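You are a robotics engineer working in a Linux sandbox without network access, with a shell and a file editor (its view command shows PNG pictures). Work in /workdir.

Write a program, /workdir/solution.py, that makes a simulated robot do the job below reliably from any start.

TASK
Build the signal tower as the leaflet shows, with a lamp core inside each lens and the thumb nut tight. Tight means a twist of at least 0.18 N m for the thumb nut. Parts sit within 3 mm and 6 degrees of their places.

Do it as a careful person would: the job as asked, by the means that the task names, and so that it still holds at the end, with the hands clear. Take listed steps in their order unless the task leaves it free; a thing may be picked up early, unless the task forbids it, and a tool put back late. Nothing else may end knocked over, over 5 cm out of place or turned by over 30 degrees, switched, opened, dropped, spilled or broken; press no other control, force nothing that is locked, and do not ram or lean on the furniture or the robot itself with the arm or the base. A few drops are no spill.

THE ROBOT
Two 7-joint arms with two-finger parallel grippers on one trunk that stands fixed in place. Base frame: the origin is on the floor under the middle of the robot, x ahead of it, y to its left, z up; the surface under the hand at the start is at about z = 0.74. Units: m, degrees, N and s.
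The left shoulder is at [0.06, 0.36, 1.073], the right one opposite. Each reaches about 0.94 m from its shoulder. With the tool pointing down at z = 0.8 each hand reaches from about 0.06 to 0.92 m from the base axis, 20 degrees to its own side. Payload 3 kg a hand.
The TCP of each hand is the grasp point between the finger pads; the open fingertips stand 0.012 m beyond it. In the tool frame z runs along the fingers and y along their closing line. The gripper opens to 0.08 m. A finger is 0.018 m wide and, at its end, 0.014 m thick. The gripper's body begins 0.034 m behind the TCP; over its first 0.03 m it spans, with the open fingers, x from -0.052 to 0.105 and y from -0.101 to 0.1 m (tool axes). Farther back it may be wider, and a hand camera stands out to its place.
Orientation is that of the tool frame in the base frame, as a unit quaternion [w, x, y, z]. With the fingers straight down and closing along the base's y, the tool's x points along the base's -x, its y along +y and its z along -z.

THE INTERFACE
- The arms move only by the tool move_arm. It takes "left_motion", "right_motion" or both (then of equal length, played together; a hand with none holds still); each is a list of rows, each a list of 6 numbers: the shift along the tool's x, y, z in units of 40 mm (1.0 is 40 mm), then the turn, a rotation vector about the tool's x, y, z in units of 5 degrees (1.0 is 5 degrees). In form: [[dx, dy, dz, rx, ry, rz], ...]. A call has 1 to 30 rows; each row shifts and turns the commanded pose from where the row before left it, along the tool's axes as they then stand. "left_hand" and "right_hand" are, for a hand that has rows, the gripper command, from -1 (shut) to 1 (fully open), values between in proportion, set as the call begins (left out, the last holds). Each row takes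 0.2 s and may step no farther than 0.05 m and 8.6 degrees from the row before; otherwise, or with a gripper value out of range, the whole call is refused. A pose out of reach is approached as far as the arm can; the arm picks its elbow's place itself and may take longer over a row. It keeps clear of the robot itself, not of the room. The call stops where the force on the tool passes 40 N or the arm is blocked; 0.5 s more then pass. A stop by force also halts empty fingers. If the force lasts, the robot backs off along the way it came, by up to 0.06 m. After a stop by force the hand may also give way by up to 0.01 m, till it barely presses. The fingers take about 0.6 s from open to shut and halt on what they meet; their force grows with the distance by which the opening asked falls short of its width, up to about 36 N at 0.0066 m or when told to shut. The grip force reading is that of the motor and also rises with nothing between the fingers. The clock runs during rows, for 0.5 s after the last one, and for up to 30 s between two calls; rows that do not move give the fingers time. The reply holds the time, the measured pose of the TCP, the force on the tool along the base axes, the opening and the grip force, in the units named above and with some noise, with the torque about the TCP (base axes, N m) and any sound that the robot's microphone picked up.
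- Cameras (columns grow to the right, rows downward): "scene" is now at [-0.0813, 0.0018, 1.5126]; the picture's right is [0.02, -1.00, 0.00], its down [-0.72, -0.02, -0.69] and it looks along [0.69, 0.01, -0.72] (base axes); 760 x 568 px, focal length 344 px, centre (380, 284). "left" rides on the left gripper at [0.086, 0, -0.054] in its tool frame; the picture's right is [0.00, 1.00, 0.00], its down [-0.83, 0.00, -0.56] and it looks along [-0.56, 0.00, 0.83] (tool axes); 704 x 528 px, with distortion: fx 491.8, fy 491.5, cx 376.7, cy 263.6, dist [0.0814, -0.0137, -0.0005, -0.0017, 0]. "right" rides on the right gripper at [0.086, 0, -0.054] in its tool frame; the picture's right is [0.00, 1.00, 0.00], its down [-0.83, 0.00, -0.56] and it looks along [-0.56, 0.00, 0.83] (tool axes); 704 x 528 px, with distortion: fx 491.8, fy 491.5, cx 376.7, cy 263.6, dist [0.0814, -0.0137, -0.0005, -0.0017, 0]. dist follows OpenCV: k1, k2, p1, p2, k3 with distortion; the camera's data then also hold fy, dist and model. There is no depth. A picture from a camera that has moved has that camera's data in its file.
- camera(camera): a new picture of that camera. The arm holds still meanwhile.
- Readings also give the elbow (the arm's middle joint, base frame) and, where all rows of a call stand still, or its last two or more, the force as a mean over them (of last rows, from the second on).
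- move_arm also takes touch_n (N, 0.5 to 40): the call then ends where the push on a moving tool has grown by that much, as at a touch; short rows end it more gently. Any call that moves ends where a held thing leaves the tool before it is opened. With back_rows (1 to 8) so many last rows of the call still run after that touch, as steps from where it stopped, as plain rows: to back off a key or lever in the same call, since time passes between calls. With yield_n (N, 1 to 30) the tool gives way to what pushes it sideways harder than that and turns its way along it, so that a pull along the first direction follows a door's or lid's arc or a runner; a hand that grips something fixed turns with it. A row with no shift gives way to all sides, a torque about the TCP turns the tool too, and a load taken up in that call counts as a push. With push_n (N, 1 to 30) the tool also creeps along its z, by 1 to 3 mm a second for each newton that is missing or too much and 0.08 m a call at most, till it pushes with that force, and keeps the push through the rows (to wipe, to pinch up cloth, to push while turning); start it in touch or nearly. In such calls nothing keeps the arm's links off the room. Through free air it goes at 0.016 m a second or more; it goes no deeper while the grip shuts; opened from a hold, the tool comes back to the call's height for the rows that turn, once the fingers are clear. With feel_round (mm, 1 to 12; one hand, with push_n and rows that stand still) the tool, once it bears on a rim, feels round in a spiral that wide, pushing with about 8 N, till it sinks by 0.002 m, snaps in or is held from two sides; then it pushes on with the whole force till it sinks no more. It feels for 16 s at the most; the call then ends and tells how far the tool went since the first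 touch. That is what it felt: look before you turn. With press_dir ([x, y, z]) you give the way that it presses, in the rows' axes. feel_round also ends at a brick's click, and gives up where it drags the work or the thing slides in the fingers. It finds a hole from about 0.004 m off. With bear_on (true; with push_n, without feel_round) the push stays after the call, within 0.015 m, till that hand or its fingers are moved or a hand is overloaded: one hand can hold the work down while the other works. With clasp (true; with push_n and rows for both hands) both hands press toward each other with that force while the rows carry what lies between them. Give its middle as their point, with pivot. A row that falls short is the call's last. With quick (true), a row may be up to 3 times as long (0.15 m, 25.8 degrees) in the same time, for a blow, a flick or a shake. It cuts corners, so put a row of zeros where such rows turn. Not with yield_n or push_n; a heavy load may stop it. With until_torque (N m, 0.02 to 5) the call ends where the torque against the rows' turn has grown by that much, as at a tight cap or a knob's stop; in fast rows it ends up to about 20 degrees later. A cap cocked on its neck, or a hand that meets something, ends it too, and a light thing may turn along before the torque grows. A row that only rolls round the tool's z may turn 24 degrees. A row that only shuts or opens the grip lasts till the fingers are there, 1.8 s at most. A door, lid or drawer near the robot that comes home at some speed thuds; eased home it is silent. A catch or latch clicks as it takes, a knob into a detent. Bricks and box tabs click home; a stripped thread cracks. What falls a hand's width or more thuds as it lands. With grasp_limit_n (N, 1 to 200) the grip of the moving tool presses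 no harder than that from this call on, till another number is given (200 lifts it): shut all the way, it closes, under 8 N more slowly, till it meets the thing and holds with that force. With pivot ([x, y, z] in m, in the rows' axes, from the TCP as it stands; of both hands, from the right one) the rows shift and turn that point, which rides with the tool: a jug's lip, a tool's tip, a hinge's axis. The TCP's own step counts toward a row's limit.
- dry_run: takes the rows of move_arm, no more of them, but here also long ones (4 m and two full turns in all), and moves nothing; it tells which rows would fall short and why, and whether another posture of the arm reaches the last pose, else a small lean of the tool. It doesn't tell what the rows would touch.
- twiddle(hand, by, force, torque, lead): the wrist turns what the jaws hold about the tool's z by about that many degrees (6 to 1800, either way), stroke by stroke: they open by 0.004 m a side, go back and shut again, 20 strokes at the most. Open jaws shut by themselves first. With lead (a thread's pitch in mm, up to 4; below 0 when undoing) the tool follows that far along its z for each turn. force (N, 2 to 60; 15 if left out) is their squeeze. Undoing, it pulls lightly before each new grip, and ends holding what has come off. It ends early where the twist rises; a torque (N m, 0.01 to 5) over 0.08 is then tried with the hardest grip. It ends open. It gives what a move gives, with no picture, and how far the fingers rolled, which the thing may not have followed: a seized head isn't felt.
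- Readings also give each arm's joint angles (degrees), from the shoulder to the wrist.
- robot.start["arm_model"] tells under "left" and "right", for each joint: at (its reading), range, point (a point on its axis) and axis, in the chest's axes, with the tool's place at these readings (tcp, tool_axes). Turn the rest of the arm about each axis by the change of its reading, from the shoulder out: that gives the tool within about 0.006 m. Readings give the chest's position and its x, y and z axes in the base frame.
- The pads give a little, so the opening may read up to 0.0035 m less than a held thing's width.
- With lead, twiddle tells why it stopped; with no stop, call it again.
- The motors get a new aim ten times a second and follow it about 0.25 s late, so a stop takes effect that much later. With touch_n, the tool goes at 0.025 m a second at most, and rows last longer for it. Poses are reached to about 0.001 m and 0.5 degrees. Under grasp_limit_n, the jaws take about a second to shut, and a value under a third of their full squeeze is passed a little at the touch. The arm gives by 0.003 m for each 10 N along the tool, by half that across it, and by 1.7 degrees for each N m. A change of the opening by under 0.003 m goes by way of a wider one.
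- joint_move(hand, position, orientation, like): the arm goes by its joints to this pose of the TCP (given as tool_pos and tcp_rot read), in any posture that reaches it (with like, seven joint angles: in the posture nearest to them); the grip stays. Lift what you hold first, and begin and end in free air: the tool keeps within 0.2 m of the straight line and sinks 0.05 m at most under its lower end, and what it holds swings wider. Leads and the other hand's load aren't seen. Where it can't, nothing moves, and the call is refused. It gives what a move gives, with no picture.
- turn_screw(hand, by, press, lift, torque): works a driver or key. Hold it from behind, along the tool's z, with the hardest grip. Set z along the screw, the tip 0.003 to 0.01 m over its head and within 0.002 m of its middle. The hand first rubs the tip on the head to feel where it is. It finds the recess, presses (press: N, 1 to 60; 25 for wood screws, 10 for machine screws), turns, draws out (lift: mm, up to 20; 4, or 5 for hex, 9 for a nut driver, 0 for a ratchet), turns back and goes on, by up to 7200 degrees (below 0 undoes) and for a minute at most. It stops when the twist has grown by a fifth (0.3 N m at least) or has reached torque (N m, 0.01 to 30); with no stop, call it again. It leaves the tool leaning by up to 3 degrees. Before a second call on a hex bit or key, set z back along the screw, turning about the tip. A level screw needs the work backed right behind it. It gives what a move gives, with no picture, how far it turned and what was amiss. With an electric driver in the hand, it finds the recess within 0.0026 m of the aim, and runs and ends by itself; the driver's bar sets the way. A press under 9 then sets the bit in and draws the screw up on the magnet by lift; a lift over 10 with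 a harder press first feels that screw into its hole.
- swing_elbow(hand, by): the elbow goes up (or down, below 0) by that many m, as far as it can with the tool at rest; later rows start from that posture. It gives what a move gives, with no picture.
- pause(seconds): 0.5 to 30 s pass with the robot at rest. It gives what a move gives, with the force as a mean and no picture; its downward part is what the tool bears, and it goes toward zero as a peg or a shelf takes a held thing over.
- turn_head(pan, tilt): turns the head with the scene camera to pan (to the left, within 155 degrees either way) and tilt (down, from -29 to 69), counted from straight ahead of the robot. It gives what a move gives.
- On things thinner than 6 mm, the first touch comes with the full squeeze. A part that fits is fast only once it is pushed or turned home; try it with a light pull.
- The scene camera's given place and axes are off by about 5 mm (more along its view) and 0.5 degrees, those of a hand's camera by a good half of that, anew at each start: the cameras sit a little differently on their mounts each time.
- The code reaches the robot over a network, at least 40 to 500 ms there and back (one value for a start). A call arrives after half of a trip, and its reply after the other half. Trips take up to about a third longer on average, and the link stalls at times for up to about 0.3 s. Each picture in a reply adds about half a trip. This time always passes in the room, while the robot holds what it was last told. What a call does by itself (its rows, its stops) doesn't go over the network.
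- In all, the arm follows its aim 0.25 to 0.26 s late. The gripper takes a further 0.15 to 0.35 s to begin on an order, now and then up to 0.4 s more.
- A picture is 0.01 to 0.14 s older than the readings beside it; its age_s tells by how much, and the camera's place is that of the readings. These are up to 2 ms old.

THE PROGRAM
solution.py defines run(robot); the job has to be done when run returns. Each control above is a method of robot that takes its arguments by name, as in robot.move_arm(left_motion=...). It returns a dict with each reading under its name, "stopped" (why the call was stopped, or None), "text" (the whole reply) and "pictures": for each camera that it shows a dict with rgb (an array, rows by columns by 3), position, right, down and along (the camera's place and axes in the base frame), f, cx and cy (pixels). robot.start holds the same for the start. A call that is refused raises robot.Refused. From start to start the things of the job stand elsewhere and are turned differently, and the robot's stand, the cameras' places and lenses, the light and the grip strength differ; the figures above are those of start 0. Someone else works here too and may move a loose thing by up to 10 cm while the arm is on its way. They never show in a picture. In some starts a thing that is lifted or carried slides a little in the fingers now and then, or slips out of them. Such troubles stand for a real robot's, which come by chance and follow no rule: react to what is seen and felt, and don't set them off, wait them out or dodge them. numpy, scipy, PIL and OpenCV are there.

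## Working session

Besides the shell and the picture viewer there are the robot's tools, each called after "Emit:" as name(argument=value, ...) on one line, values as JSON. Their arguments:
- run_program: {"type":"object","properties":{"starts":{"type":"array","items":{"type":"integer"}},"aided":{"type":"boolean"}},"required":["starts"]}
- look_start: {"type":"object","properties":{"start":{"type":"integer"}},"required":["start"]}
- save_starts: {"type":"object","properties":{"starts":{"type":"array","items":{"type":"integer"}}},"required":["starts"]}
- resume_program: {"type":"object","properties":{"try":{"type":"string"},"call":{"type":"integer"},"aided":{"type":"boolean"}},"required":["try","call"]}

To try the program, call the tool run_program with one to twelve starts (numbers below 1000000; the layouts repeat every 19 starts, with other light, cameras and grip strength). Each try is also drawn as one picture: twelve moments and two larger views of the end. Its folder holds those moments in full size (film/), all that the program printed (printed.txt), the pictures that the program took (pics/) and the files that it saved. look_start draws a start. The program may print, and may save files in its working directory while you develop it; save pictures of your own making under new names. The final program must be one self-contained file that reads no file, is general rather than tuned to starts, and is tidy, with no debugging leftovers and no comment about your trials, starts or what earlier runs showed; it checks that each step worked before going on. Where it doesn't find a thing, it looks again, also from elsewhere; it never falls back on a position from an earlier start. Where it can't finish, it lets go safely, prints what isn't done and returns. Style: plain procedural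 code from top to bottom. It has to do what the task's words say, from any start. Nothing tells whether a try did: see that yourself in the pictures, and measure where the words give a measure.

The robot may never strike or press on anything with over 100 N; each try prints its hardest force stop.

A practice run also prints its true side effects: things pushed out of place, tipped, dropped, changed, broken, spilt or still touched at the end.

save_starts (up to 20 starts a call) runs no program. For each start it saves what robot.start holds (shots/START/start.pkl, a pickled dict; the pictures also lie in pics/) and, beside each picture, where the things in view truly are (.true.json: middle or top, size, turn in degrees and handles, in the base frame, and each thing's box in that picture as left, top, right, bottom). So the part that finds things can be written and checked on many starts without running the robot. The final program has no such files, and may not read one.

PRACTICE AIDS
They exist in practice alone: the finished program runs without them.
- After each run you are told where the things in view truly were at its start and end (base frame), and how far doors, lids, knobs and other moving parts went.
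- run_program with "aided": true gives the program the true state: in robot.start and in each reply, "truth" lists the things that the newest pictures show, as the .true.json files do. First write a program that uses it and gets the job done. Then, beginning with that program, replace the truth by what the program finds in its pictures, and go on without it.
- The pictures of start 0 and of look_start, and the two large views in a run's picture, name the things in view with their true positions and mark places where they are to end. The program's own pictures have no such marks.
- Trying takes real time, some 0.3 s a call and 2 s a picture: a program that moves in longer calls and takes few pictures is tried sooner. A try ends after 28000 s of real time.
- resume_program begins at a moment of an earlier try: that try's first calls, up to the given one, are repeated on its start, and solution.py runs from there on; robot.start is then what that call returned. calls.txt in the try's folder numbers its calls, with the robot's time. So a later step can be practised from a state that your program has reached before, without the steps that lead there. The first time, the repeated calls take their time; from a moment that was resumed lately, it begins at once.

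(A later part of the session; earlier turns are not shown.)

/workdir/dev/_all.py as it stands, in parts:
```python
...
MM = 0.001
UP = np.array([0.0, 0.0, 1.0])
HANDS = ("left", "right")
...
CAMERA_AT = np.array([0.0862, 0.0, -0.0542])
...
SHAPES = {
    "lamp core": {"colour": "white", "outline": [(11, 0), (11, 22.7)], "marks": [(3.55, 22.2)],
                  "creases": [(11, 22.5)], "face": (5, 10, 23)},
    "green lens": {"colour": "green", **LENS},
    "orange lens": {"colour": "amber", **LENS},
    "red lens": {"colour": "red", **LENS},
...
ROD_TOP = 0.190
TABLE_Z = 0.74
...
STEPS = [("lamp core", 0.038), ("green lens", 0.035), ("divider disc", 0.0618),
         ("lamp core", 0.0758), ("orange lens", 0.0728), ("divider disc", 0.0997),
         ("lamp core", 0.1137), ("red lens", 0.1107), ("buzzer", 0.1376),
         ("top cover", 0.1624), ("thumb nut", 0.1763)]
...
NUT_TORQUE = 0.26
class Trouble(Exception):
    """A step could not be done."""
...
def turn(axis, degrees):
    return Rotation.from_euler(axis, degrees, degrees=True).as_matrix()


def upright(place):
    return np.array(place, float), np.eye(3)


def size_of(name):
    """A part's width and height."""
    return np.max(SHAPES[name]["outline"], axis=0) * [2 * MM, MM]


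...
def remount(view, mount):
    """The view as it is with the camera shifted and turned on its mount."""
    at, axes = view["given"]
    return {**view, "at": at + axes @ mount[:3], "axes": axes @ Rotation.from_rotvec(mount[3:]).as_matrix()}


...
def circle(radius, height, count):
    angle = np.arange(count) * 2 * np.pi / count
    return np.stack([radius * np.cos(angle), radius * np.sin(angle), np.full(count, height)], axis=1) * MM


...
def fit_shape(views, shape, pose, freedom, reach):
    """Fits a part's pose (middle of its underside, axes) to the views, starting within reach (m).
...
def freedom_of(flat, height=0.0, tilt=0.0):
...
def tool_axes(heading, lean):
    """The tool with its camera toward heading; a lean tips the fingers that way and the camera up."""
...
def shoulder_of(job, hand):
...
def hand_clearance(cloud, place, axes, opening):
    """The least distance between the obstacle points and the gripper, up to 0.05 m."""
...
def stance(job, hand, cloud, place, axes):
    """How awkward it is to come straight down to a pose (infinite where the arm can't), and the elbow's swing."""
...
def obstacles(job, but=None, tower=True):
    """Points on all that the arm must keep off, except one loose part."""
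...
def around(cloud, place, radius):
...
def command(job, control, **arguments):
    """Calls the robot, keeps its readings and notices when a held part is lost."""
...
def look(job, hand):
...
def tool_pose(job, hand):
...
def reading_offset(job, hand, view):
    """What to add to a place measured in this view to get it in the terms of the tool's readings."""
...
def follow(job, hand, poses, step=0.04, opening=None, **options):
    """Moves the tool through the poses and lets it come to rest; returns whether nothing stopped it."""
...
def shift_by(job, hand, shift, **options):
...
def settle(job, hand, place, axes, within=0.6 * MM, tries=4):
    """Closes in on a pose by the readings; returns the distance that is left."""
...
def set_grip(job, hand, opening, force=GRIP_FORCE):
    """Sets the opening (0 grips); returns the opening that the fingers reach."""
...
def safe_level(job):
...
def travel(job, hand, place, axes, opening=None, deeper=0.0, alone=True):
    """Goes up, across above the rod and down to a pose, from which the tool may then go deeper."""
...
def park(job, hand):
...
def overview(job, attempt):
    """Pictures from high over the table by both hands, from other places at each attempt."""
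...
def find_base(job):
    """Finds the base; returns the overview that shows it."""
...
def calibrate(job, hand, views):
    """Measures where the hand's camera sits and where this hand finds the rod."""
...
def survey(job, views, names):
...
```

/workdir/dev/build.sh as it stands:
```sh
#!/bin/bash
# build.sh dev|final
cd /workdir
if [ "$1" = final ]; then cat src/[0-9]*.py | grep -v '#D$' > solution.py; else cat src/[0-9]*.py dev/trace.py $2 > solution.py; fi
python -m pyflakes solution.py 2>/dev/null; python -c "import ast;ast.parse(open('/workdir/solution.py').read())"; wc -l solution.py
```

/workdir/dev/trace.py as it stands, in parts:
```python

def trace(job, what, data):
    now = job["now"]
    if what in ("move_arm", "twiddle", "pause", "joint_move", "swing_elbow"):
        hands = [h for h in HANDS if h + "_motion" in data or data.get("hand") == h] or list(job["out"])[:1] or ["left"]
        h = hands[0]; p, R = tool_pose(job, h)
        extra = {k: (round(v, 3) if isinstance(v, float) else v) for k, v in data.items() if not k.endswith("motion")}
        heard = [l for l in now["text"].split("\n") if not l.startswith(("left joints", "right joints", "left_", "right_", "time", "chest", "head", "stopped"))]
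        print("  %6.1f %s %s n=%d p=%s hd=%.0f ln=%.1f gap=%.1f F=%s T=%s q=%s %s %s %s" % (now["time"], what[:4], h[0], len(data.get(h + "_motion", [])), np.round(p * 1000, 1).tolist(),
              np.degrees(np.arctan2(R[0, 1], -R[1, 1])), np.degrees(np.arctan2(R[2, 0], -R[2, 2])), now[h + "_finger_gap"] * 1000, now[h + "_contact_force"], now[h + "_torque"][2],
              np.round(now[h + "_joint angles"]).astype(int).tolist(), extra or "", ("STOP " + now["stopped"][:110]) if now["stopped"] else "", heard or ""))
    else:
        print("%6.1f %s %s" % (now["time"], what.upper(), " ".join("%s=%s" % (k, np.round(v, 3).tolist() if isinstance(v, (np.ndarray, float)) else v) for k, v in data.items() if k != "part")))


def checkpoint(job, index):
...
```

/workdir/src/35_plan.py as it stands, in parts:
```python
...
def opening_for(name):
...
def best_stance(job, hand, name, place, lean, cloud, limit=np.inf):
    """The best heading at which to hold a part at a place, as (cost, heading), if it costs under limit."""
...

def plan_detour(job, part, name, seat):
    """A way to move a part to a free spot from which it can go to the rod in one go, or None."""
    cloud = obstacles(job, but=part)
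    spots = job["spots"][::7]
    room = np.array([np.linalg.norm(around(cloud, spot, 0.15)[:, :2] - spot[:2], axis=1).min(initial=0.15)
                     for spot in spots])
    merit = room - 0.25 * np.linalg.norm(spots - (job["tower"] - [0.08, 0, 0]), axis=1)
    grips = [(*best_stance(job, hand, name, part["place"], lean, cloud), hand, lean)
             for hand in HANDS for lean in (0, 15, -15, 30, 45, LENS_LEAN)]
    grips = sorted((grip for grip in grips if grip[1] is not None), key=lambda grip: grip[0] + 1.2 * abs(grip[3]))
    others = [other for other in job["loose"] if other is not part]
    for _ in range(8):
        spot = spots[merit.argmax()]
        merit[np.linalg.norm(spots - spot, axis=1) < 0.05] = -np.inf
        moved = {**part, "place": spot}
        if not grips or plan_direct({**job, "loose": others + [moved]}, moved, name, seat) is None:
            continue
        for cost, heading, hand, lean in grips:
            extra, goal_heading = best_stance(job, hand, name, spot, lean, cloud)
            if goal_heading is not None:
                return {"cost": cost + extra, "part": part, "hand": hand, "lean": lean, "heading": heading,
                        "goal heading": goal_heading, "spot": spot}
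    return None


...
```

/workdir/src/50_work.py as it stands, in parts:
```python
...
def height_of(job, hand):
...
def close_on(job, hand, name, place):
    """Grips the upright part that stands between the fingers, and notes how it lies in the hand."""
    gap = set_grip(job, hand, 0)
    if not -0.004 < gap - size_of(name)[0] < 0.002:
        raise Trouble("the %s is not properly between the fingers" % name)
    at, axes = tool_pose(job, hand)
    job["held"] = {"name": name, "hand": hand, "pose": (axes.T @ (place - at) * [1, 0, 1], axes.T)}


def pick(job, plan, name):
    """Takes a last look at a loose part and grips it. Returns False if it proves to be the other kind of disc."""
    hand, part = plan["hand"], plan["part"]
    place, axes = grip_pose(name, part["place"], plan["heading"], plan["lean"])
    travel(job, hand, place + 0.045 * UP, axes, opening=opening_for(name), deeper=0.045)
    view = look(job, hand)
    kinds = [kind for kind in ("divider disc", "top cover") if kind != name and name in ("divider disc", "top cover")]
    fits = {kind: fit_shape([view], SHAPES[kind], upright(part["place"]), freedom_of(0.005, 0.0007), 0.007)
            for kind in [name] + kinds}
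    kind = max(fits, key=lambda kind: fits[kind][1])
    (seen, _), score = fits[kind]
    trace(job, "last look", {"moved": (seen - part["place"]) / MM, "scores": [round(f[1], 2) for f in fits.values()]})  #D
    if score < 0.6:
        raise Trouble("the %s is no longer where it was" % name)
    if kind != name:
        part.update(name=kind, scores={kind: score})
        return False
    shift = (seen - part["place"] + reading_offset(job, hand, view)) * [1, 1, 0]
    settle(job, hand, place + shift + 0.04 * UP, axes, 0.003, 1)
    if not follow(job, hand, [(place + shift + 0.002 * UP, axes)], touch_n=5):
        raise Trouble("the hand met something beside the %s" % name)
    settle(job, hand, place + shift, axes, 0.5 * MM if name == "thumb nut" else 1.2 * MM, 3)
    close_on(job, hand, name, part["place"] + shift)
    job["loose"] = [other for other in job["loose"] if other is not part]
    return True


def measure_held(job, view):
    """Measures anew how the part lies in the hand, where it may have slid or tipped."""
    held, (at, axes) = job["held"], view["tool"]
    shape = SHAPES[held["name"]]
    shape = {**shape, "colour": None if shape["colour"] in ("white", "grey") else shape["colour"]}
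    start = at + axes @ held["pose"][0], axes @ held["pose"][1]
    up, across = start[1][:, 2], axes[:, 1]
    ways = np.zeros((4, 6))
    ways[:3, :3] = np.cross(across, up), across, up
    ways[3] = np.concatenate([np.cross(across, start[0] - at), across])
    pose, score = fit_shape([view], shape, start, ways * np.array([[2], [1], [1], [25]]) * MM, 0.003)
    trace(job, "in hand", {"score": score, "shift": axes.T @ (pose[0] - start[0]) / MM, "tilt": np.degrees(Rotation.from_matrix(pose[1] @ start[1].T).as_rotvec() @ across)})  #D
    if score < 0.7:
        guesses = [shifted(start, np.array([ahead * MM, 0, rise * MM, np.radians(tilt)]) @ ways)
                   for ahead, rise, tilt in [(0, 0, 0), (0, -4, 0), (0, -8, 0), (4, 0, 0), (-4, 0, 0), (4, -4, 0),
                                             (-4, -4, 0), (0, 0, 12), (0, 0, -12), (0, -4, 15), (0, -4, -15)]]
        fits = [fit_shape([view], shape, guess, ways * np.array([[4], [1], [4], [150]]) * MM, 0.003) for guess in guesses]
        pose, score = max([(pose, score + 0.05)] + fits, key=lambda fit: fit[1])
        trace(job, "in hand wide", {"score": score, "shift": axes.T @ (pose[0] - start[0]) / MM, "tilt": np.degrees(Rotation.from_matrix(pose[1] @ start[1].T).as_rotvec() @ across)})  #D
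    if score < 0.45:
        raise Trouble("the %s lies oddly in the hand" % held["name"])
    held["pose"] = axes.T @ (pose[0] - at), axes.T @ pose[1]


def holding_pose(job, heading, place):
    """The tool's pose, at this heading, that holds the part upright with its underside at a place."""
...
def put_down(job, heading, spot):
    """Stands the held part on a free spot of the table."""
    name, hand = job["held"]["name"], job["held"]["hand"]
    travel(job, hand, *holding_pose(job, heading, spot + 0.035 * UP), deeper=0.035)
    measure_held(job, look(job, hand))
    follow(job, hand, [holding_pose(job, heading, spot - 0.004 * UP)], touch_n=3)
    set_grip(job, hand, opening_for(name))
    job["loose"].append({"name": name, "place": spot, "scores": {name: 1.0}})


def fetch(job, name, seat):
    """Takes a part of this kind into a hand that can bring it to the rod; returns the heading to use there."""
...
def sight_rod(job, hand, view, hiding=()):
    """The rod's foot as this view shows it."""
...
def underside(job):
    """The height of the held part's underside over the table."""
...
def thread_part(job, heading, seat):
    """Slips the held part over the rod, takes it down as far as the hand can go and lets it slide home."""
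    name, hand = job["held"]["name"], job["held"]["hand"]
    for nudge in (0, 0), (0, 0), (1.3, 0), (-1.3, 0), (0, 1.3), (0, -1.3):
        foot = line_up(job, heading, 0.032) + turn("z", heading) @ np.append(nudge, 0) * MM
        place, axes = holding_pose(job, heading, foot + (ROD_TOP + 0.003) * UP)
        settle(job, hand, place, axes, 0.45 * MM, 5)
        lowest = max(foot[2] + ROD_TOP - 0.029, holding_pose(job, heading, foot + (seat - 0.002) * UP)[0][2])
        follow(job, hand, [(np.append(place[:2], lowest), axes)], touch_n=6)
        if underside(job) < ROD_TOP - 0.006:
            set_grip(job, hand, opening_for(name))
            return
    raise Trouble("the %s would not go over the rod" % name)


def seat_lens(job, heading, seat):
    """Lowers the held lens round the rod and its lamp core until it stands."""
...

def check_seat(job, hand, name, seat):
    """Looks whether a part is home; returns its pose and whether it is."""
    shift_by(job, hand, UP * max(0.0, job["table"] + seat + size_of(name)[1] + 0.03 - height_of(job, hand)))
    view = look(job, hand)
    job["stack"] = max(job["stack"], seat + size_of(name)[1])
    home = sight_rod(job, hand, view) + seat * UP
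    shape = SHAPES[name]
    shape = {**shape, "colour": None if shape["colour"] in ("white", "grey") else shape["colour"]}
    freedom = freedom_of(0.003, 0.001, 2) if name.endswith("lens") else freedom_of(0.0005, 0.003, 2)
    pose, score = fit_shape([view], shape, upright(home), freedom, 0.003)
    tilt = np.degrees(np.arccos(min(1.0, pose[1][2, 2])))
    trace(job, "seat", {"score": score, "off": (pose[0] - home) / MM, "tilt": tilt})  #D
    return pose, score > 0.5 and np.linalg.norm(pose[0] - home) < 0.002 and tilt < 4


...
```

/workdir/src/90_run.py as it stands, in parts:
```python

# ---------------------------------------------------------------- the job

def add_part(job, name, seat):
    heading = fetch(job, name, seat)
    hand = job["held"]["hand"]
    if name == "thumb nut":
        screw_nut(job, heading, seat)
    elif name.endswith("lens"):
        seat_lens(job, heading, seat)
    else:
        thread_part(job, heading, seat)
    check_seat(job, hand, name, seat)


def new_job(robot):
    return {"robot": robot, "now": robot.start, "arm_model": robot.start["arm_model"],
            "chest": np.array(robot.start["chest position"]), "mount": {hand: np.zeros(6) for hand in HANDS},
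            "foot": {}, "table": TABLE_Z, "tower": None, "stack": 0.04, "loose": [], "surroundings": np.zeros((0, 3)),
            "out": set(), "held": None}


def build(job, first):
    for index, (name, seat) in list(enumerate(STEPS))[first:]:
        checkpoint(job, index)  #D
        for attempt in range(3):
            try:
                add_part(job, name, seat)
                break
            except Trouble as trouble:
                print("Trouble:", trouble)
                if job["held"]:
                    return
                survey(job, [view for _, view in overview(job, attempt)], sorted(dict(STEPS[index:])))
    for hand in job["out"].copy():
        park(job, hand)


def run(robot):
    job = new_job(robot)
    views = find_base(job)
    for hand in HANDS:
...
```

View /tmp/a.png

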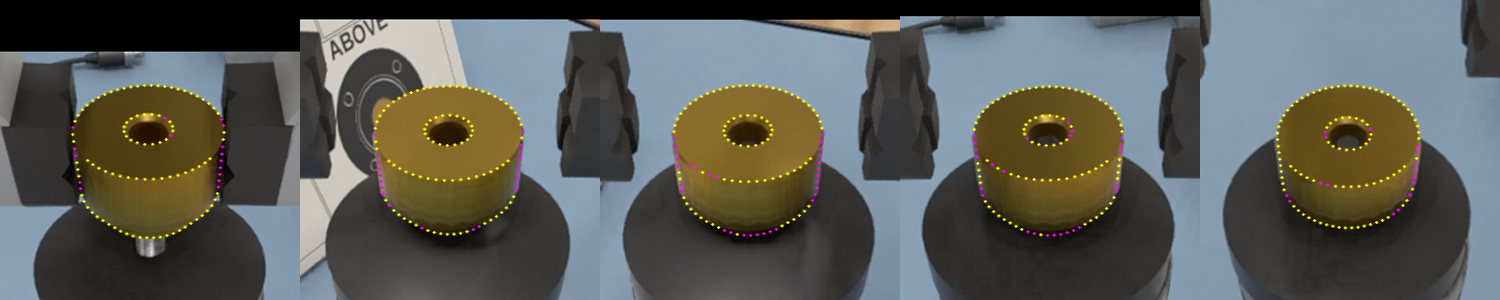

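```bash
cd /workdir && python - <<'E'
import re
p='src/50_work.py'; s=open(p).read()
s=s.replace('''    if not -0.004 < gap - size_of(name)[0] < 0.002:
        raise Trouble''','''    if not -0.004 < gap - size_of(name)[0] < 0.002:
        raise Trouble''')
s=s.replace('''    shape = SHAPES[held["name"]]
    shape = {**shape, "colour": None if shape["colour"] in ("white", "grey") else shape["colour"]}
    start =''','''    shape = close_shape(held["name"])
    start =''')
s=s.replace('''def measure_held(job, view):''','''def close_shape(name):
    """A part's shape for views in which pale fingers or other pale parts may adjoin it."""
    shape = SHAPES[name]
    return {**shape, "colour": None} if shape["colour"] in ("white", "grey") else shape


def measure_held(job, view):''')
s=s.replace('''    travel(job, hand, *holding_pose(job, heading, spot + 0.035 * UP), deeper=0.035)
    measure_held(job, look(job, hand))
    follow(job, hand, [holding_pose(job, heading, spot - 0.004 * UP)], touch_n=3)
''','''    travel(job, hand, *holding_pose(job, heading, spot + 0.045 * UP), deeper=0.045)
    measure_held(job, look(job, hand))
    follow(job, hand, [holding_pose(job, heading, spot - 0.004 * UP)], touch_n=3)
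''')
s=s.replace('''    if score < 0.45:
        raise Trouble("the %s lies oddly in the hand" % held["name"])
    held["pose"] = axes.T @ (pose[0] - at), axes.T @ pose[1]
''','''    if score > 0.45:
        held["pose"] = axes.T @ (pose[0] - at), axes.T @ pose[1]
    return score > 0.45
''')
s=s.replace('''    """Measures anew how the part lies in the hand, where it may have slid or tipped."""''','''    """Measures anew how the part lies in the hand, where it may have slid; returns whether that worked."""''')
s=s.replace('''    view = look(job, hand)
    measure_held(job, view)
    at, axes = view["tool"]
''','''    view = look(job, hand)
    if not measure_held(job, view):
        raise Trouble("the %s lies oddly in the hand" % held["name"])
    at, axes = view["tool"]
''')
s=s.replace('''        settle(job, hand, place, axes, 0.45 * MM, 5)''','''        settle(job, hand, place, axes, 0.6 * MM, 4)''')
s=s.replace('''        if underside(job) < ROD_TOP - 0.006:
            set_grip''','''        trace(job, "threaded", {"under tip": (ROD_TOP - underside(job)) / MM})  #D
        if underside(job) < ROD_TOP - (0.004 if name == "thumb nut" else 0.016):
            set_grip''')
s=s[:s.index('def check_seat')]+'''def fit_on_rod(views, name, home):
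    """The pose of a part that was put on the rod, looked for at its home first, and the fit's score."""
    lens = name.endswith("lens")
    freedom = freedom_of(0.003, 0.001, 2) if lens else freedom_of(0.0005, 0.003, 2)
    best = fit_shape(views, close_shape(name), upright(home), freedom, 0.003)
    if best[1] < 0.65:
        if lens:
            shifts = np.concatenate([circle(5, 1.5, 6), circle(10, 2, 10)])
        else:
            shifts = np.outer(np.arange(0.004, TABLE_Z + ROD_TOP - home[2] + 0.004, 0.004), UP)
        freedom = freedom_of(0.004, 0.002, 5) if lens else freedom
        fits = [fit_shape(views, close_shape(name), upright(home + shift), freedom, 0.003) for shift in shifts]
        best = max([best] + fits, key=lambda fit: fit[1] - 0.08 * (fit is not best))
    return best


def is_home(pose, score, home):
    tilt = np.degrees(np.arccos(min(1.0, pose[1][2, 2])))
    off = pose[0] - home
    trace(None, "seat", {"score": score, "off": off / MM, "tilt": tilt})  #D
    return score > 0.55 and np.linalg.norm(off[:2]) < 0.002 and abs(off[2]) < 0.0025 and tilt < 4


def glance(job, hand, name, seat):
    """Whether the part that this hand has just let go is seen at its home."""
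    shift_by(job, hand, UP * max(0.0, job["table"] + seat + size_of(name)[1] + 0.03 - height_of(job, hand)))
    view = look(job, hand)
    home = sight_rod(job, hand, view, [(SHAPES[name]["outline"], upright(job["foot"][hand] + seat * UP))]) + seat * UP
    return is_home(*fit_on_rod([view], name, home), home)


def side_views(job, hand, level):
    """Two slanting views of the tower at this height, from directions well apart."""
    cloud, options = obstacles(job), []
    for heading in range(0, 360, 20):
        away = 0.8 * (safe_level(job) + 0.05 - job["table"] - level) - CAMERA_AT[0]
        place = np.append((job["tower"] + away * turn("z", heading)[:, 0])[:2], safe_level(job))
        pose = place, tool_axes(heading, 0)
        if hand_clearance(cloud, *pose, 0.08) > 0.02:
            options.append((stance(job, hand, cloud, *pose)[0], heading, pose))
    options = sorted((option for option in options if option[0] < np.inf), key=lambda option: option[:2])
    apart = [option for option in options if np.cos(np.radians(option[1] - options[0][1])) < 0.3]
    views = []
    for _, _, pose in options[:1] + (apart or options[1:])[:1]:
        travel(job, hand, *pose, opening=0.08)
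        views.append(look(job, hand))
    return views


def inspect(job, name, seat):
    """Looks at the tower from two sides; returns the part's pose on it, or None, and whether it is home."""
    hand = min(HANDS, key=lambda hand: np.linalg.norm(shoulder_of(job, hand) - job["tower"]))
    home = job["foot"][hand] + seat * UP
    pose, score = fit_on_rod(side_views(job, hand, seat + size_of(name)[1]), name, home)
    return pose if score > 0.55 else None, is_home(pose, score, home)


def tighten_nut(job, hand, seat):
    """Turns the nut that stands on the rod's end down until it is tight on the cover."""
    twist_reached = False
    for _ in range(8):
        view = look(job, hand)
        home = job["foot"][hand] + seat * UP
        pose, score = fit_on_rod([view], "thumb nut", home)
        trace(job, "nut", {"score": score, "off": (pose[0] - home) / MM})  #D
        if score < 0.5:
            raise Trouble("the thumb nut is not on the rod")
        if twist_reached and pose[0][2] < home[2] + 0.0015:
            return
        axes = tool_pose(job, hand)[1]
        place = np.append(home[:2], max(pose[0][2], home[2]) + size_of("thumb nut")[1])
        upright_axes = tool_axes(np.degrees(np.arctan2(axes[1, 0], axes[0, 0])), 0)
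        settle(job, hand, place + reading_offset(job, hand, view), upright_axes, 0.001, 2)
        if twist_reached:
            command(job, "twiddle", hand=hand, by=-360, force=30, lead=-1)
        reply = command(job, "twiddle", hand=hand, by=1800, force=12, torque=NUT_TORQUE, lead=1)
        twist_reached = "torque asked" in (reply["stopped"] or "")
    raise Trouble("the thumb nut did not get tight")
'''
open(p,'w').write(s)

p='src/35_plan.py'; s=open(p).read()
s=s.replace('''def plan_detour(job, part, name, seat):
    """A way to move a part to a free spot from which it can go to the rod in one go, or None."""
    cloud = obstacles(job, but=part)
    spots = job["spots"][::7]
    room = np.array([np.linalg.norm(around(cloud, spot, 0.15)[:, :2] - spot[:2], axis=1).min(initial=0.15)
                     for spot in spots])
    merit = room - 0.25 * np.linalg.norm(spots - (job["tower"] - [0.08, 0, 0]), axis=1)
''','''def free_spots(job, cloud):
    """Some roomy spots on the table near the tower, the best first."""
    spots, chosen = job["spots"][::7], []
    room = np.array([np.linalg.norm(around(cloud, spot, 0.15)[:, :2] - spot[:2], axis=1).min(initial=0.15)
                     for spot in spots])
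    merit = room - 0.25 * np.linalg.norm(spots - (job["tower"] - [0.08, 0, 0]), axis=1)
    for _ in range(10):
        chosen.append(spots[merit.argmax()])
        merit[np.linalg.norm(spots - chosen[-1], axis=1) < 0.05] = -np.inf
    return chosen


def plan_detour(job, part, name, seat):
    """A way to move a part to a free spot from which it can go to the rod in one go, or None."""
    cloud = obstacles(job, but=part)
''')
s=s.replace('''    for _ in range(8):
        spot = spots[merit.argmax()]
        merit[np.linalg.norm(spots - spot, axis=1) < 0.05] = -np.inf
        moved''','''    for spot in free_spots(job, cloud):
        moved''')
open(p,'w').write(s)

open('src/90_run.py','w').write('''

# ---------------------------------------------------------------- the job

def let_go(job, name):
    """Stands a held part on the table, opens the hands and lifts them."""
    if job["held"]:
        hand, cloud = job["held"]["hand"], obstacles(job)
        axes = holding_pose(job, 0, job["tower"])[1]
        lean = np.degrees(np.arctan2(axes[2, 0], -axes[2, 2]))
        for spot in free_spots(job, cloud):
            heading = best_stance(job, hand, name, spot, lean, cloud)[1]
            if heading is not None:
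                put_down(job, heading, spot)
                break
    for hand in job["out"]:
        set_grip(job, hand, max(opening_for(name), job["now"][hand + "_finger_gap"]))
        shift_by(job, hand, UP * max(0.0, safe_level(job) - height_of(job, hand)))


def place_part(job, name, seat):
    """Fetches a part and puts it on the tower; returns whether it is then seen at its home."""
    heading = fetch(job, name, seat)
    hand = job["held"]["hand"]
    job["near tower"] = True
    if name.endswith("lens"):
        seat_lens(job, heading, seat)
    else:
        thread_part(job, heading, seat)
    if name == "thumb nut":
        tighten_nut(job, hand, seat)
    return glance(job, hand, name, seat)


def add_part(job, index):
    """Does one step of the leaflet, with further attempts where it fails."""
    name, seat = STEPS[index]
    job["near tower"] = False
    for attempt in range(6):
        try:
            if attempt:
                let_go(job, name)
                if job["near tower"]:
                    pose, home = inspect(job, name, seat)
                    if home:
                        return
                    if pose is not None:
                        break
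                survey(job, [view for _, view in overview(job, attempt - 1)], sorted(dict(STEPS[index:])))
            if place_part(job, name, seat):
                return
        except (Trouble, job["robot"].Refused) as trouble:
            print("Step %d, %s: %s" % (index + 1, name, trouble))
    raise Trouble("the %s could not be put in place" % name)


def new_job(robot):
    return {"robot": robot, "now": robot.start, "arm_model": robot.start["arm_model"],
            "chest": np.array(robot.start["chest position"]), "mount": {hand: np.zeros(6) for hand in HANDS},
            "foot": {}, "table": TABLE_Z, "tower": None, "stack": 0.04, "loose": [], "surroundings": np.zeros((0, 3)),
            "out": set(), "held": None}


def build(job, first):
    try:
        for index in range(first, len(STEPS)):
            checkpoint(job, index)  #D
            add_part(job, index)
            job["stack"] = max(job["stack"], STEPS[index][1] + size_of(STEPS[index][0])[1])
    except Trouble as trouble:
        print("Not done:", trouble)
        let_go(job, STEPS[index][0])
    for hand in job["out"].copy():
        park(job, hand)


def run(robot):
    job = new_job(robot)
    views = find_base(job)
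    for hand in HANDS:
        calibrate(job, hand, [view for owner, view in views if owner == hand])
    survey(job, [remount(view, job["mount"][hand]) for hand, view in views], sorted(dict(STEPS)))
    build(job, 0)
''')
s=open('dev/trace.py').read()
s=s.replace('''def trace(job, what, data):
    now = job["now"]
''','''LAST = []


def trace(job, what, data):
    if job is None:
        job = LAST[0]
    LAST[:] = [job]
    now = job["now"]
''')
open('dev/trace.py','w').write(s)
E
dev/build.sh dev
```

```text
1210 solution.py
```

Emit:
run_program(starts=[1,2,3,5])

```text
start 1: the program ran to its end; ended at 877 s after 261 calls; force stops 0; side effects: none; picture: runs/009_start1/film.png
truly, at the start (base frame, m): lamp core middle [0.707, 0.389, 0.752], turned -54.0 degrees; green lens middle [0.832, -0.103, 0.755], turned -32.0 degrees; divider disc middle [0.625, 0.009, 0.747], turned 104.0 degrees; lamp core middle [0.807, 0.384, 0.752], turned -34.0 degrees; orange lens middle [0.616, 0.09, 0.755], turned -23.0 degrees; divider disc middle [0.638, 0.311, 0.747], turned 70.0 degrees; lamp core middle [0.718, 0.048, 0.752], turned -137.0 degrees; red lens middle [0.826, 0.021, 0.755], turned 104.0 degrees; buzzer middle [0.711, -0.05, 0.752], turned 51.0 degrees; top cover middle [0.813, 0.215, 0.747], turned 21.0 degrees; thumb nut middle [0.828, 0.279, 0.748], turned -66.0 degrees
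truly, at the end (base frame, m): green lens middle [0.748, 0.125, 0.79], turned -103.0 degrees; divider disc middle [0.748, 0.125, 0.809], turned 124.0 degrees; orange lens middle [0.749, 0.126, 0.828], turned -23.0 degrees; divider disc middle [0.749, 0.125, 0.847], turned 38.0 degrees; red lens middle [0.749, 0.126, 0.865], turned -160.0 degrees; buzzer middle [0.748, 0.126, 0.89], turned 65.0 degrees; top cover middle [0.748, 0.126, 0.909], turned -65.0 degrees; thumb nut middle [0.748, 0.125, 0.924], turned 167.0 degrees; grey t-shirt middle [0.615, -0.492, 0.75]; black lead middle [0.671, 0.544, 0.743]; white lead middle [0.671, 0.652, 0.743]
ln=-0.2 gap=38.7 F=[0.1, -0.2, 0.0] T=0.01 q=[-2, 44, 29, 80, -22, 63, -138] {'hand': 'left', 'by': 1800, 'force': 12, 'torque': 0.26, 'lead': 1} STOP it turns too hard, or the strokes slip, at about 0.19 N m ['fingers rolled: 271.0', 'strokes: 4']
 635.1 NUT score=0.751 off=[-0.437, -0.184, 0.129]
 635.1 SETTLED tries=0 left=[0.253, 0.165, -1.212]
   705.1 twid l n=0 p=[746.2, 126.0, 935.1] hd=-47 ln=0.1 gap=39.4 F=[0.6, 0.6, 0.2] T=0.02 q=[-9, 46, 38, 80, -30, 64, -194] {'hand': 'left', 'by': 1800, 'force': 12, 'torque': 0.26, 'lead': 1}  ['fingers rolled: 960.0', 'strokes: 6']
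 705.1 NUT score=0.72 off=[-0.173, 0.432, 0.142]
   706.4 move l n=2 p=[747.2, 126.0, 932.2] hd=-47 ln=0.0 gap=39.4 F=[1.4, 0.2, -0.1] T=0.0 q=[-8, 46, 38, 80, -30, 64, -194]   
 706.4 SETTLED tries=1 left=[0.4, -0.661, 0.003]
   774.0 twid l n=0 p=[747.7, 125.5, 936.6] hd=-48 ln=0.9 gap=40.3 F=[1.0, 1.0, 0.0] T=0.01 q=[-9, 46, 38, 80, -29, 63, -194] {'hand': 'left', 'by': 1800, 'force': 12, 'torque': 0.26, 'lead': 1}  ['fingers rolled: 900.0', 'strokes: 6']
 774.0 NUT score=0.763 off=[-0.035, 0.478, 0.207]
   775.2 move l n=2 p=[747.5, 125.4, 931.8] hd=-48 ln=-0.2 gap=40.3 F=[-0.1, 0.3, 0.4] T=-0.01 q=[-8, 47, 38, 79, -30, 64, -194]   
 775.2 SETTLED tries=1 left=[0.211, -0.347, 0.673]
   844.4 twid l n=0 p=[746.8, 125.7, 933.6] hd=-48 ln=0.3 gap=39.4 F=[-0.1, -0.1, -1.2] T=-0.01 q=[-9, 46, 38, 80, -30, 64, -194] {'hand': 'left', 'by': 1800, 'force': 12, 'torque': 0.26, 'lead': 1}  ['fingers rolled: 900.0', 'strokes: 6']
 844.4 NUT score=0.745 off=[-0.175, 0.375, 0.029]
   845.7 move l n=2 p=[747.7, 125.6, 932.6] hd=-48 ln=0.3 gap=39.4 F=[-0.1, 0.5, 0.3] T=0.04 q=[-8, 46, 38, 80, -30, 64, -194]   
 845.7 SETTLED tries=1 left=[0.021, -0.213, -0.3]
   870.5 twid l n=0 p=[747.7, 124.9, 933.5] hd=60 ln=0.1 gap=39.8 F=[-0.2, -0.2, -0.5] T=0.0 q=[4, 42, 20, 80, -15, 61, -94] {'hand': 'left', 'by': 1800, 'force': 12, 'torque': 0.26, 'lead': 1} STOP the twist at the wrist rose to the torque asked for ['fingers rolled: 78.0', 'strokes: 3']
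 870.5 NUT score=0.683 off=[-0.275, -0.419, -0.136]
   871.8 move l n=2 p=[746.2, 124.8, 962.9] hd=60 ln=0.1 gap=39.8 F=[0.1, -0.2, -0.6] T=-0.04 q=[4, 40, 21, 79, -15, 64, -94]   
 871.8 ROD shift=[0.476, -0.213, -0.011] points=[69, 0, 0] agree=[0.72, 0.0, 0.0]
 871.8 SEAT score=0.91 off=[-0.422, -0.389, -0.2] tilt=0.786
   877.0 move l n=21 p=[461.5, 481.9, 1079.0] hd=-180 ln=-0.2 gap=39.8 F=[0.2, 0.4, 0.8] T=-0.01 q=[-17, -23, 0, 141, 0, 61, -17]

start 2: the program ran to its end; ended at 647 s after 247 calls; force stops 0; side effects: none; picture: runs/009_start2/film.png
truly, at the start (base frame, m): lamp core middle [0.523, 0.021, 0.752], turned 130.0 degrees; green lens middle [0.735, -0.26, 0.755], turned -19.0 degrees; divider disc middle [0.543, -0.256, 0.747], turned -81.0 degrees; lamp core middle [0.57, -0.19, 0.752], turned -31.0 degrees; orange lens middle [0.601, 0.274, 0.755], turned 5.0 degrees; divider disc middle [0.725, 0.194, 0.747], turned 40.0 degrees; lamp core middle [0.738, 0.028, 0.752], turned 44.0 degrees; red lens middle [0.724, -0.175, 0.755], turned 25.0 degrees; buzzer middle [0.664, 0.09, 0.752], turned 164.0 degrees; top cover middle [0.577, -0.091, 0.747], turned -74.0 degrees; thumb nut middle [0.588, -0.35, 0.748], turned -95.0 degrees
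truly, at the end (base frame, m): green lens middle [0.648, -0.025, 0.79], turned -168.0 degrees; divider disc middle [0.648, -0.025, 0.847], turned -64.0 degrees; orange lens middle [0.648, -0.025, 0.828], turned 173.0 degrees; divider disc middle [0.648, -0.025, 0.809], turned 17.0 degrees; red lens middle [0.648, -0.024, 0.865], turned -88.0 degrees; buzzer middle [0.648, -0.025, 0.89], turned 179.0 degrees; top cover middle [0.649, -0.025, 0.909], turned -58.0 degrees; thumb nut middle [0.648, -0.025, 0.924], turned 150.0 degrees; black lead middle [0.571, 0.394, 0.743]; white lead middle [0.571, 0.502, 0.743]; grey t-shirt middle [0.515, -0.642, 0.75]; black plug middle [0.683, 0.421, 0.747], turned -90.0 degrees; black plug middle [0.683, 0.367, 0.747], turned -90.0 degrees; white plug middle [0.683, 0.475, 0.747], turned -90.0 degrees; white plug middle [0.683, 0.529, 0.747], turned -90.0 degrees; red plug middle [0.683, 0.585, 0.747], turned -90.0 degrees
57, -0.234, -0.009] points=[69, 0, 0] agree=[0.72, 0.0, 0.0]
   449.6 move r n=3 p=[648.1, -24.4, 948.0] hd=-110 ln=0.1 gap=25.5 F=[-1.2, 0.4, -1.2] T=0.02 q=[54, 33, -28, 95, 18, 57, -51]   
 449.6 SETTLED tries=1 left=[-0.267, -0.046, -0.665]
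   450.9 move r n=2 p=[648.4, -24.2, 937.3] hd=-110 ln=-0.4 gap=25.5 F=[1.0, -0.3, -0.7] T=-0.02 q=[53, 33, -28, 96, 18, 55, -51] {'touch_n': 6} STOP stopped in row 1 (right hand): the force on the tool changed by as much as was asked; the commanded pose now l 
 450.9 THREADED under tip=6.698
   452.1 move r n=1 p=[648.1, -24.3, 936.1] hd=-110 ln=-0.4 gap=43.6 F=[-0.1, 0.6, -0.2] T=-0.02 q=[53, 33, -28, 96, 18, 55, -51] {'grasp_limit_n': 20.0, 'right_hand': 0.08}  
 452.1 NUT score=0.724 off=[-0.085, -0.483, 6.618]
   453.7 move r n=2 p=[648.0, -24.3, 940.0] hd=-110 ln=-0.4 gap=43.6 F=[0.6, -0.9, -0.2] T=-0.04 q=[53, 33, -28, 96, 18, 55, -51]   
 453.7 SETTLED tries=1 left=[-0.098, -0.42, -1.333]
   522.5 twid r n=0 p=[648.1, -24.6, 937.9] hd=79 ln=-0.2 gap=39.7 F=[0.0, 0.4, 0.8] T=-0.03 q=[57, 35, -32, 95, 21, 56, 118] {'hand': 'right', 'by': 1800, 'force': 12, 'torque': 0.26, 'lead': 1}  ['fingers rolled: 1070.0', 'strokes: 7']
 522.5 NUT score=0.81 off=[-0.111, 0.044, 3.78]
   524.0 move r n=2 p=[648.1, -24.8, 935.9] hd=79 ln=-0.2 gap=39.7 F=[0.5, 0.0, 0.1] T=0.0 q=[57, 35, -32, 95, 21, 56, 118]   
 524.0 SETTLED tries=1 left=[-0.036, 0.062, -0.079]
   589.0 twid r n=0 p=[647.9, -25.0, 934.7] hd=87 ln=0.2 gap=39.0 F=[0.9, -0.2, 0.0] T=-0.04 q=[42, 31, -14, 96, 9, 54, 117] {'hand': 'right', 'by': 1800, 'force': 12, 'torque': 0.26, 'lead': 1}  ['fingers rolled: 890.0', 'strokes: 6']
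 589.0 NUT score=0.653 off=[-0.104, -0.185, 1.217]
 589.0 SETTLED tries=0 left=[0.061, 0.145, -1.24]
   641.3 twid r n=0 p=[647.5, -25.1, 933.1] hd=-165 ln=-0.3 gap=39.7 F=[-0.6, -0.3, -0.9] T=0.0 q=[25, 30, 6, 97, -4, 53, 17] {'hand': 'right', 'by': 1800, 'force': 12, 'torque': 0.26, 'lead': 1} STOP the twist at the wrist rose to the torque asked for ['fingers rolled: 249.0', 'strokes: 5']
 641.3 NUT score=0.629 off=[-0.001, -0.196, 0.1]
   642.9 move r n=2 p=[648.7, -25.3, 961.0] hd=-165 ln=-0.3 gap=39.7 F=[0.0, 0.2, 0.3] T=0.02 q=[25, 28, 6, 95, -4, 56, 17]   
 642.9 ROD shift=[-0.072, -0.068, 0.007] points=[69, 0, 0] agree=[0.72, 0.0, 0.0]
 642.9 SEAT score=0.825 off=[0.457, -0.044, 0.052] tilt=0.345
   647.2 move r n=16 p=[458.0, -431.8, 1079.6] hd=180 ln=-0.0 gap=39.7 F=[-0.5, -0.1, 0.0] T=0.01 q=[2, -26, -11, 143, -6, 62, -5]

start 3: the program ran to its end; ended at 496 s after 219 calls; force stops 0; side effects: none; picture: runs/009_start3/film.png
truly, at the start (base frame, m): lamp core middle [0.595, 0.179, 0.752], turned -57.0 degrees; green lens middle [0.598, 0.024, 0.755], turned 51.0 degrees; divider disc middle [0.578, -0.169, 0.747], turned -134.0 degrees; lamp core middle [0.869, 0.352, 0.752], turned 123.0 degrees; orange lens middle [0.729, 0.316, 0.755], turned -94.0 degrees; divider disc middle [0.662, 0.399, 0.747], turned 19.0 degrees; lamp core middle [0.735, 0.25, 0.752], turned 166.0 degrees; red lens middle [0.772, 0.167, 0.755], turned 111.0 degrees; buzzer middle [0.693, -0.112, 0.752], turned 142.0 degrees; top cover middle [0.663, 0.224, 0.747], turned 40.0 degrees; thumb nut middle [0.587, -0.069, 0.748], turned -69.0 degrees; leaflet middle [0.919, 0.075, 0.883], turned -90.0 degrees
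truly, at the end (base frame, m): green lens middle [0.698, 0.075, 0.79], turned 51.0 degrees; lamp core middle [0.869, 0.352, 0.752], turned 123.0 degrees; orange lens middle [0.698, 0.075, 0.828], turned -114.0 degrees; divider disc middle [0.698, 0.075, 0.847], turned -11.0 degrees; red lens middle [0.772, 0.167, 0.755], turned 111.0 degrees; buzzer middle [0.693, -0.112, 0.752], turned 142.0 degrees; top cover middle [0.663, 0.224, 0.747], turned 40.0 degrees; thumb nut middle [0.587, -0.069, 0.748], turned -69.0 degrees; black lead middle [0.621, 0.494, 0.743]; grey t-shirt middle [0.565, -0.542, 0.75]; white lead middle [0.621, 0.602, 0.743]; black plug middle [0.733, 0.467, 0.747], turned -90.0 degrees; black plug middle [0.733, 0.521, 0.747], turned -90.0 degrees; white plug middle [0.733, 0.575, 0.747], turned -90.0 degrees
, -0.7] T=0.01 q=[8, 15, 10, 91, 2, 88, 18] {'grasp_limit_n': 20.0, 'right_hand': 1.0}  
   457.2 move r n=2 p=[619.5, -174.4, 1109.4] hd=-180 ln=14.8 gap=80.2 F=[0.3, -0.1, 0.0] T=0.0 q=[8, 15, 10, 91, 2, 88, 18]   
   460.1 move r n=9 p=[459.9, -383.1, 1080.5] hd=-180 ln=-0.1 gap=80.2 F=[-0.1, 0.1, -0.3] T=0.02 q=[-1, -26, -2, 144, -1, 62, -3]   
   462.5 move l n=8 p=[459.0, 457.2, 1079.7] hd=-180 ln=-0.0 gap=80.1 F=[-0.9, -0.1, -0.3] T=0.0 q=[-12, -24, -2, 142, -1, 62, -13]   
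   464.1 move l n=3 p=[434.9, 426.4, 1109.5] hd=-180 ln=0.0 gap=80.1 F=[0.4, 0.6, 0.7] T=-0.02 q=[-10, -31, 0, 144, 0, 68, -10] {'left_hand': 1.0}  
   467.0 move r n=7 p=[435.3, -172.1, 1110.5] hd=180 ln=0.1 gap=80.2 F=[-0.6, 1.3, -1.2] T=-0.01 q=[9, -25, 16, 137, 7, 67, 21] {'right_hand': 1.0}  
   470.1 move l n=7 p=[620.1, 425.9, 1111.5] hd=-180 ln=15.1 gap=80.1 F=[0.3, -0.9, -0.2] T=0.03 q=[-8, 11, 2, 96, -2, 88, -6] {'left_hand': 1.0}  
   473.2 move r n=7 p=[621.4, -173.4, 1107.1] hd=180 ln=15.1 gap=80.2 F=[-0.5, 0.2, -0.7] T=-0.04 q=[7, 16, 12, 90, 1, 88, 19] {'right_hand': 1.0}  
 473.2 STOCK name=top cover place=[0.664, 0.223, 0.738] seen={'top cover': [1.0, 0.99]}
 473.2 STOCK name=thumb nut place=[0.588, -0.07, 0.738] seen={'thumb nut': [0.96, 0.77]}
 473.2 STOCK name=lamp core place=[0.871, 0.352, 0.74] seen={'lamp core': [0.95, 0.89]}
 473.2 STOCK name=buzzer place=[0.694, -0.113, 0.738] seen={'buzzer': [0.91, 0.79]}
 473.2 STOCK name=red lens place=[0.775, 0.165, 0.736] seen={'red lens': [0.89, 0.72]}
Step 7, lamp core: no lamp core was found where a hand can take it
Not done: the lamp core could not be put in place
   486.9 move l n=1 p=[620.1, 426.0, 1111.4] hd=-180 ln=15.1 gap=80.1 F=[0.6, -0.7, -0.6] T=-0.02 q=[-8, 11, 2, 96, -2, 88, -6] {'grasp_limit_n': 20.0, 'left_hand': 1.0}  
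   488.2 move l n=2 p=[620.1, 426.0, 1111.4] hd=-180 ln=15.1 gap=80.1 F=[0.4, -0.7, 0.4] T=-0.02 q=[-8, 11, 2, 96, -2, 88, -6]   
   489.2 move r n=1 p=[621.2, -173.4, 1107.0] hd=180 ln=14.9 gap=80.2 F=[-0.3, -0.3, -0.1] T=0.0 q=[7, 16, 12, 90, 1, 88, 19] {'grasp_limit_n': 20.0, 'right_hand': 1.0}  
   490.4 move r n=2 p=[621.2, -173.4, 1107.0] hd=180 ln=14.9 gap=80.2 F=[0.0, -0.4, -0.2] T=-0.01 q=[7, 16, 12, 90, 1, 88, 19]   
   493.2 move r n=9 p=[459.9, -384.2, 1080.5] hd=-180 ln=0.2 gap=80.2 F=[0.3, -0.4, 0.0] T=0.03 q=[-3, -26, 0, 144, 0, 63, -4]   
   495.6 move l n=7 p=[459.3, 456.9, 1078.8] hd=180 ln=0.1 gap=80.1 F=[-0.3, 0.7, 0.4] T=0.01 q=[-12, -24, -2, 142, -1, 62, -13]

start 5: the program ran to its end; ended at 488 s after 247 calls; force stops 0; side effects: none; picture: runs/009_start5/film.png
truly, at the start (base frame, m): lamp core middle [0.611, -0.039, 0.752], turned -33.0 degrees; green lens middle [0.69, -0.055, 0.755], turned -58.0 degrees; divider disc middle [0.524, -0.178, 0.747], turned 27.0 degrees; lamp core middle [0.729, 0.046, 0.752], turned -65.0 degrees; orange lens middle [0.521, 0.232, 0.755], turned -13.0 degrees; divider disc middle [0.522, 0.065, 0.747], turned 61.0 degrees; lamp core middle [0.709, 0.184, 0.752], turned -116.0 degrees; red lens middle [0.611, -0.262, 0.755], turned -39.0 degrees; buzzer middle [0.638, -0.146, 0.752], turned -88.0 degrees; top cover middle [0.874, 0.285, 0.747], turned -106.0 degrees; thumb nut middle [0.68, 0.117, 0.748], turned 69.0 degrees; black lead middle [0.571, 0.444, 0.743]; black plug middle [0.683, 0.417, 0.747], turned -90.0 degrees
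truly, at the end (base frame, m): green lens middle [0.648, 0.025, 0.79], turned -39.0 degrees; orange lens middle [0.648, 0.025, 0.828], turned 138.0 degrees; divider disc middle [0.648, 0.026, 0.847], turned 32.0 degrees; red lens middle [0.648, 0.025, 0.865], turned 142.0 degrees; buzzer middle [0.647, 0.025, 0.89], turned -68.0 degrees; top cover middle [0.874, 0.285, 0.747], turned -106.0 degrees; thumb nut middle [0.68, 0.117, 0.748], turned 69.0 degrees; black lead middle [0.571, 0.444, 0.743]; white lead middle [0.571, 0.552, 0.743]; grey t-shirt middle [0.515, -0.592, 0.75]; black plug middle [0.683, 0.417, 0.747], turned -90.0 degrees; black plug middle [0.683, 0.471, 0.747], turned -90.0 degrees; white plug middle [0.683, 0.525, 0.747], turned -90.0 degrees; white plug middle [0.683, 0.579, 0.747], turned -90.0 degrees; red plug middle [0.683, 0.635, 0.747], turned -90.0 degrees
0.0, 'right_hand': 0.995}  
   457.3 move r n=2 p=[620.6, -212.0, 1108.3] hd=180 ln=15.2 gap=79.8 F=[-0.1, 0.7, 0.6] T=0.0 q=[4, 14, 10, 93, 2, 88, 15]   
   458.1 move l n=1 p=[620.3, 248.5, 1109.3] hd=-180 ln=14.9 gap=79.8 F=[0.1, 0.8, -0.1] T=-0.01 q=[-38, 20, 56, 95, -12, 89, 20] {'grasp_limit_n': 20.0, 'left_hand': 0.995}  
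   459.1 move l n=2 p=[620.3, 248.5, 1109.3] hd=-180 ln=14.9 gap=79.8 F=[-0.8, -0.5, -0.2] T=0.03 q=[-38, 20, 56, 95, -12, 89, 20]   
   461.7 move r n=9 p=[458.2, -406.6, 1081.1] hd=180 ln=-0.1 gap=79.8 F=[-0.7, -0.4, -0.3] T=0.0 q=[-5, -26, -2, 144, -1, 62, -6]   
   464.2 move l n=9 p=[459.7, 431.9, 1079.7] hd=180 ln=-0.2 gap=79.8 F=[-0.8, -0.3, -0.2] T=0.02 q=[-46, -30, 32, 143, 18, 64, -25]   
   465.6 move l n=4 p=[435.3, 387.4, 1109.4] hd=180 ln=0.3 gap=79.8 F=[0.2, 1.0, -0.4] T=-0.02 q=[-42, -38, 32, 143, 20, 72, -22] {'left_hand': 1.0}  
   468.0 move r n=7 p=[435.9, -211.1, 1109.6] hd=180 ln=-0.0 gap=79.8 F=[0.5, 0.1, -0.6] T=-0.01 q=[5, -28, 14, 140, 7, 67, 16] {'right_hand': 1.0}  
   470.4 move l n=7 p=[619.5, 389.4, 1109.4] hd=-180 ln=14.8 gap=79.8 F=[0.7, 0.3, 0.8] T=-0.03 q=[-41, 13, 42, 97, -9, 88, 3] {'left_hand': 1.0}  
   472.7 move r n=7 p=[619.8, -211.9, 1108.8] hd=-180 ln=15.1 gap=79.8 F=[0.3, -0.1, -1.2] T=0.06 q=[3, 14, 12, 93, 1, 88, 14] {'right_hand': 1.0}  
 472.7 STOCK name=top cover place=[0.876, 0.284, 0.738] seen={'top cover': [0.99, 0.99]}
 472.7 STOCK name=thumb nut place=[0.681, 0.115, 0.738] seen={'thumb nut': [0.89, 0.82, 0.77]}
Step 10, top cover: no top cover was found where a hand can take it
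Not done: the top cover could not be put in place
   480.8 move r n=1 p=[619.5, -211.9, 1109.2] hd=-180 ln=15.1 gap=79.8 F=[-0.8, -0.1, 1.0] T=0.01 q=[3, 14, 12, 93, 1, 88, 14] {'grasp_limit_n': 20.0, 'right_hand': 0.995}  
   481.8 move r n=2 p=[619.5, -211.9, 1109.2] hd=-180 ln=15.1 gap=79.8 F=[-1.1, -0.1, 0.2] T=0.0 q=[3, 14, 12, 93, 1, 88, 14]   
   482.6 move l n=1 p=[619.3, 389.4, 1109.6] hd=180 ln=14.8 gap=79.8 F=[-0.5, 0.0, 0.4] T=0.0 q=[-41, 13, 42, 97, -8, 88, 3] {'grasp_limit_n': 20.0, 'left_hand': 0.995}  
   483.6 move l n=2 p=[619.3, 389.3, 1109.6] hd=180 ln=14.8 gap=79.8 F=[0.4, -0.9, 0.2] T=0.02 q=[-41, 13, 42, 97, -8, 88, 3]   
   486.1 move r n=9 p=[460.5, -407.5, 1080.6] hd=-180 ln=0.1 gap=79.8 F=[-0.6, 0.7, -0.7] T=0.01 q=[-6, -26, 0, 143, 0, 62, -7]   
   488.2 move l n=7 p=[459.7, 431.9, 1079.9] hd=-180 ln=0.1 gap=79.8 F=[0.3, 0.1, 0.8] T=-0.01 q=[-43, -29, 30, 143, 16, 64, -23]
```

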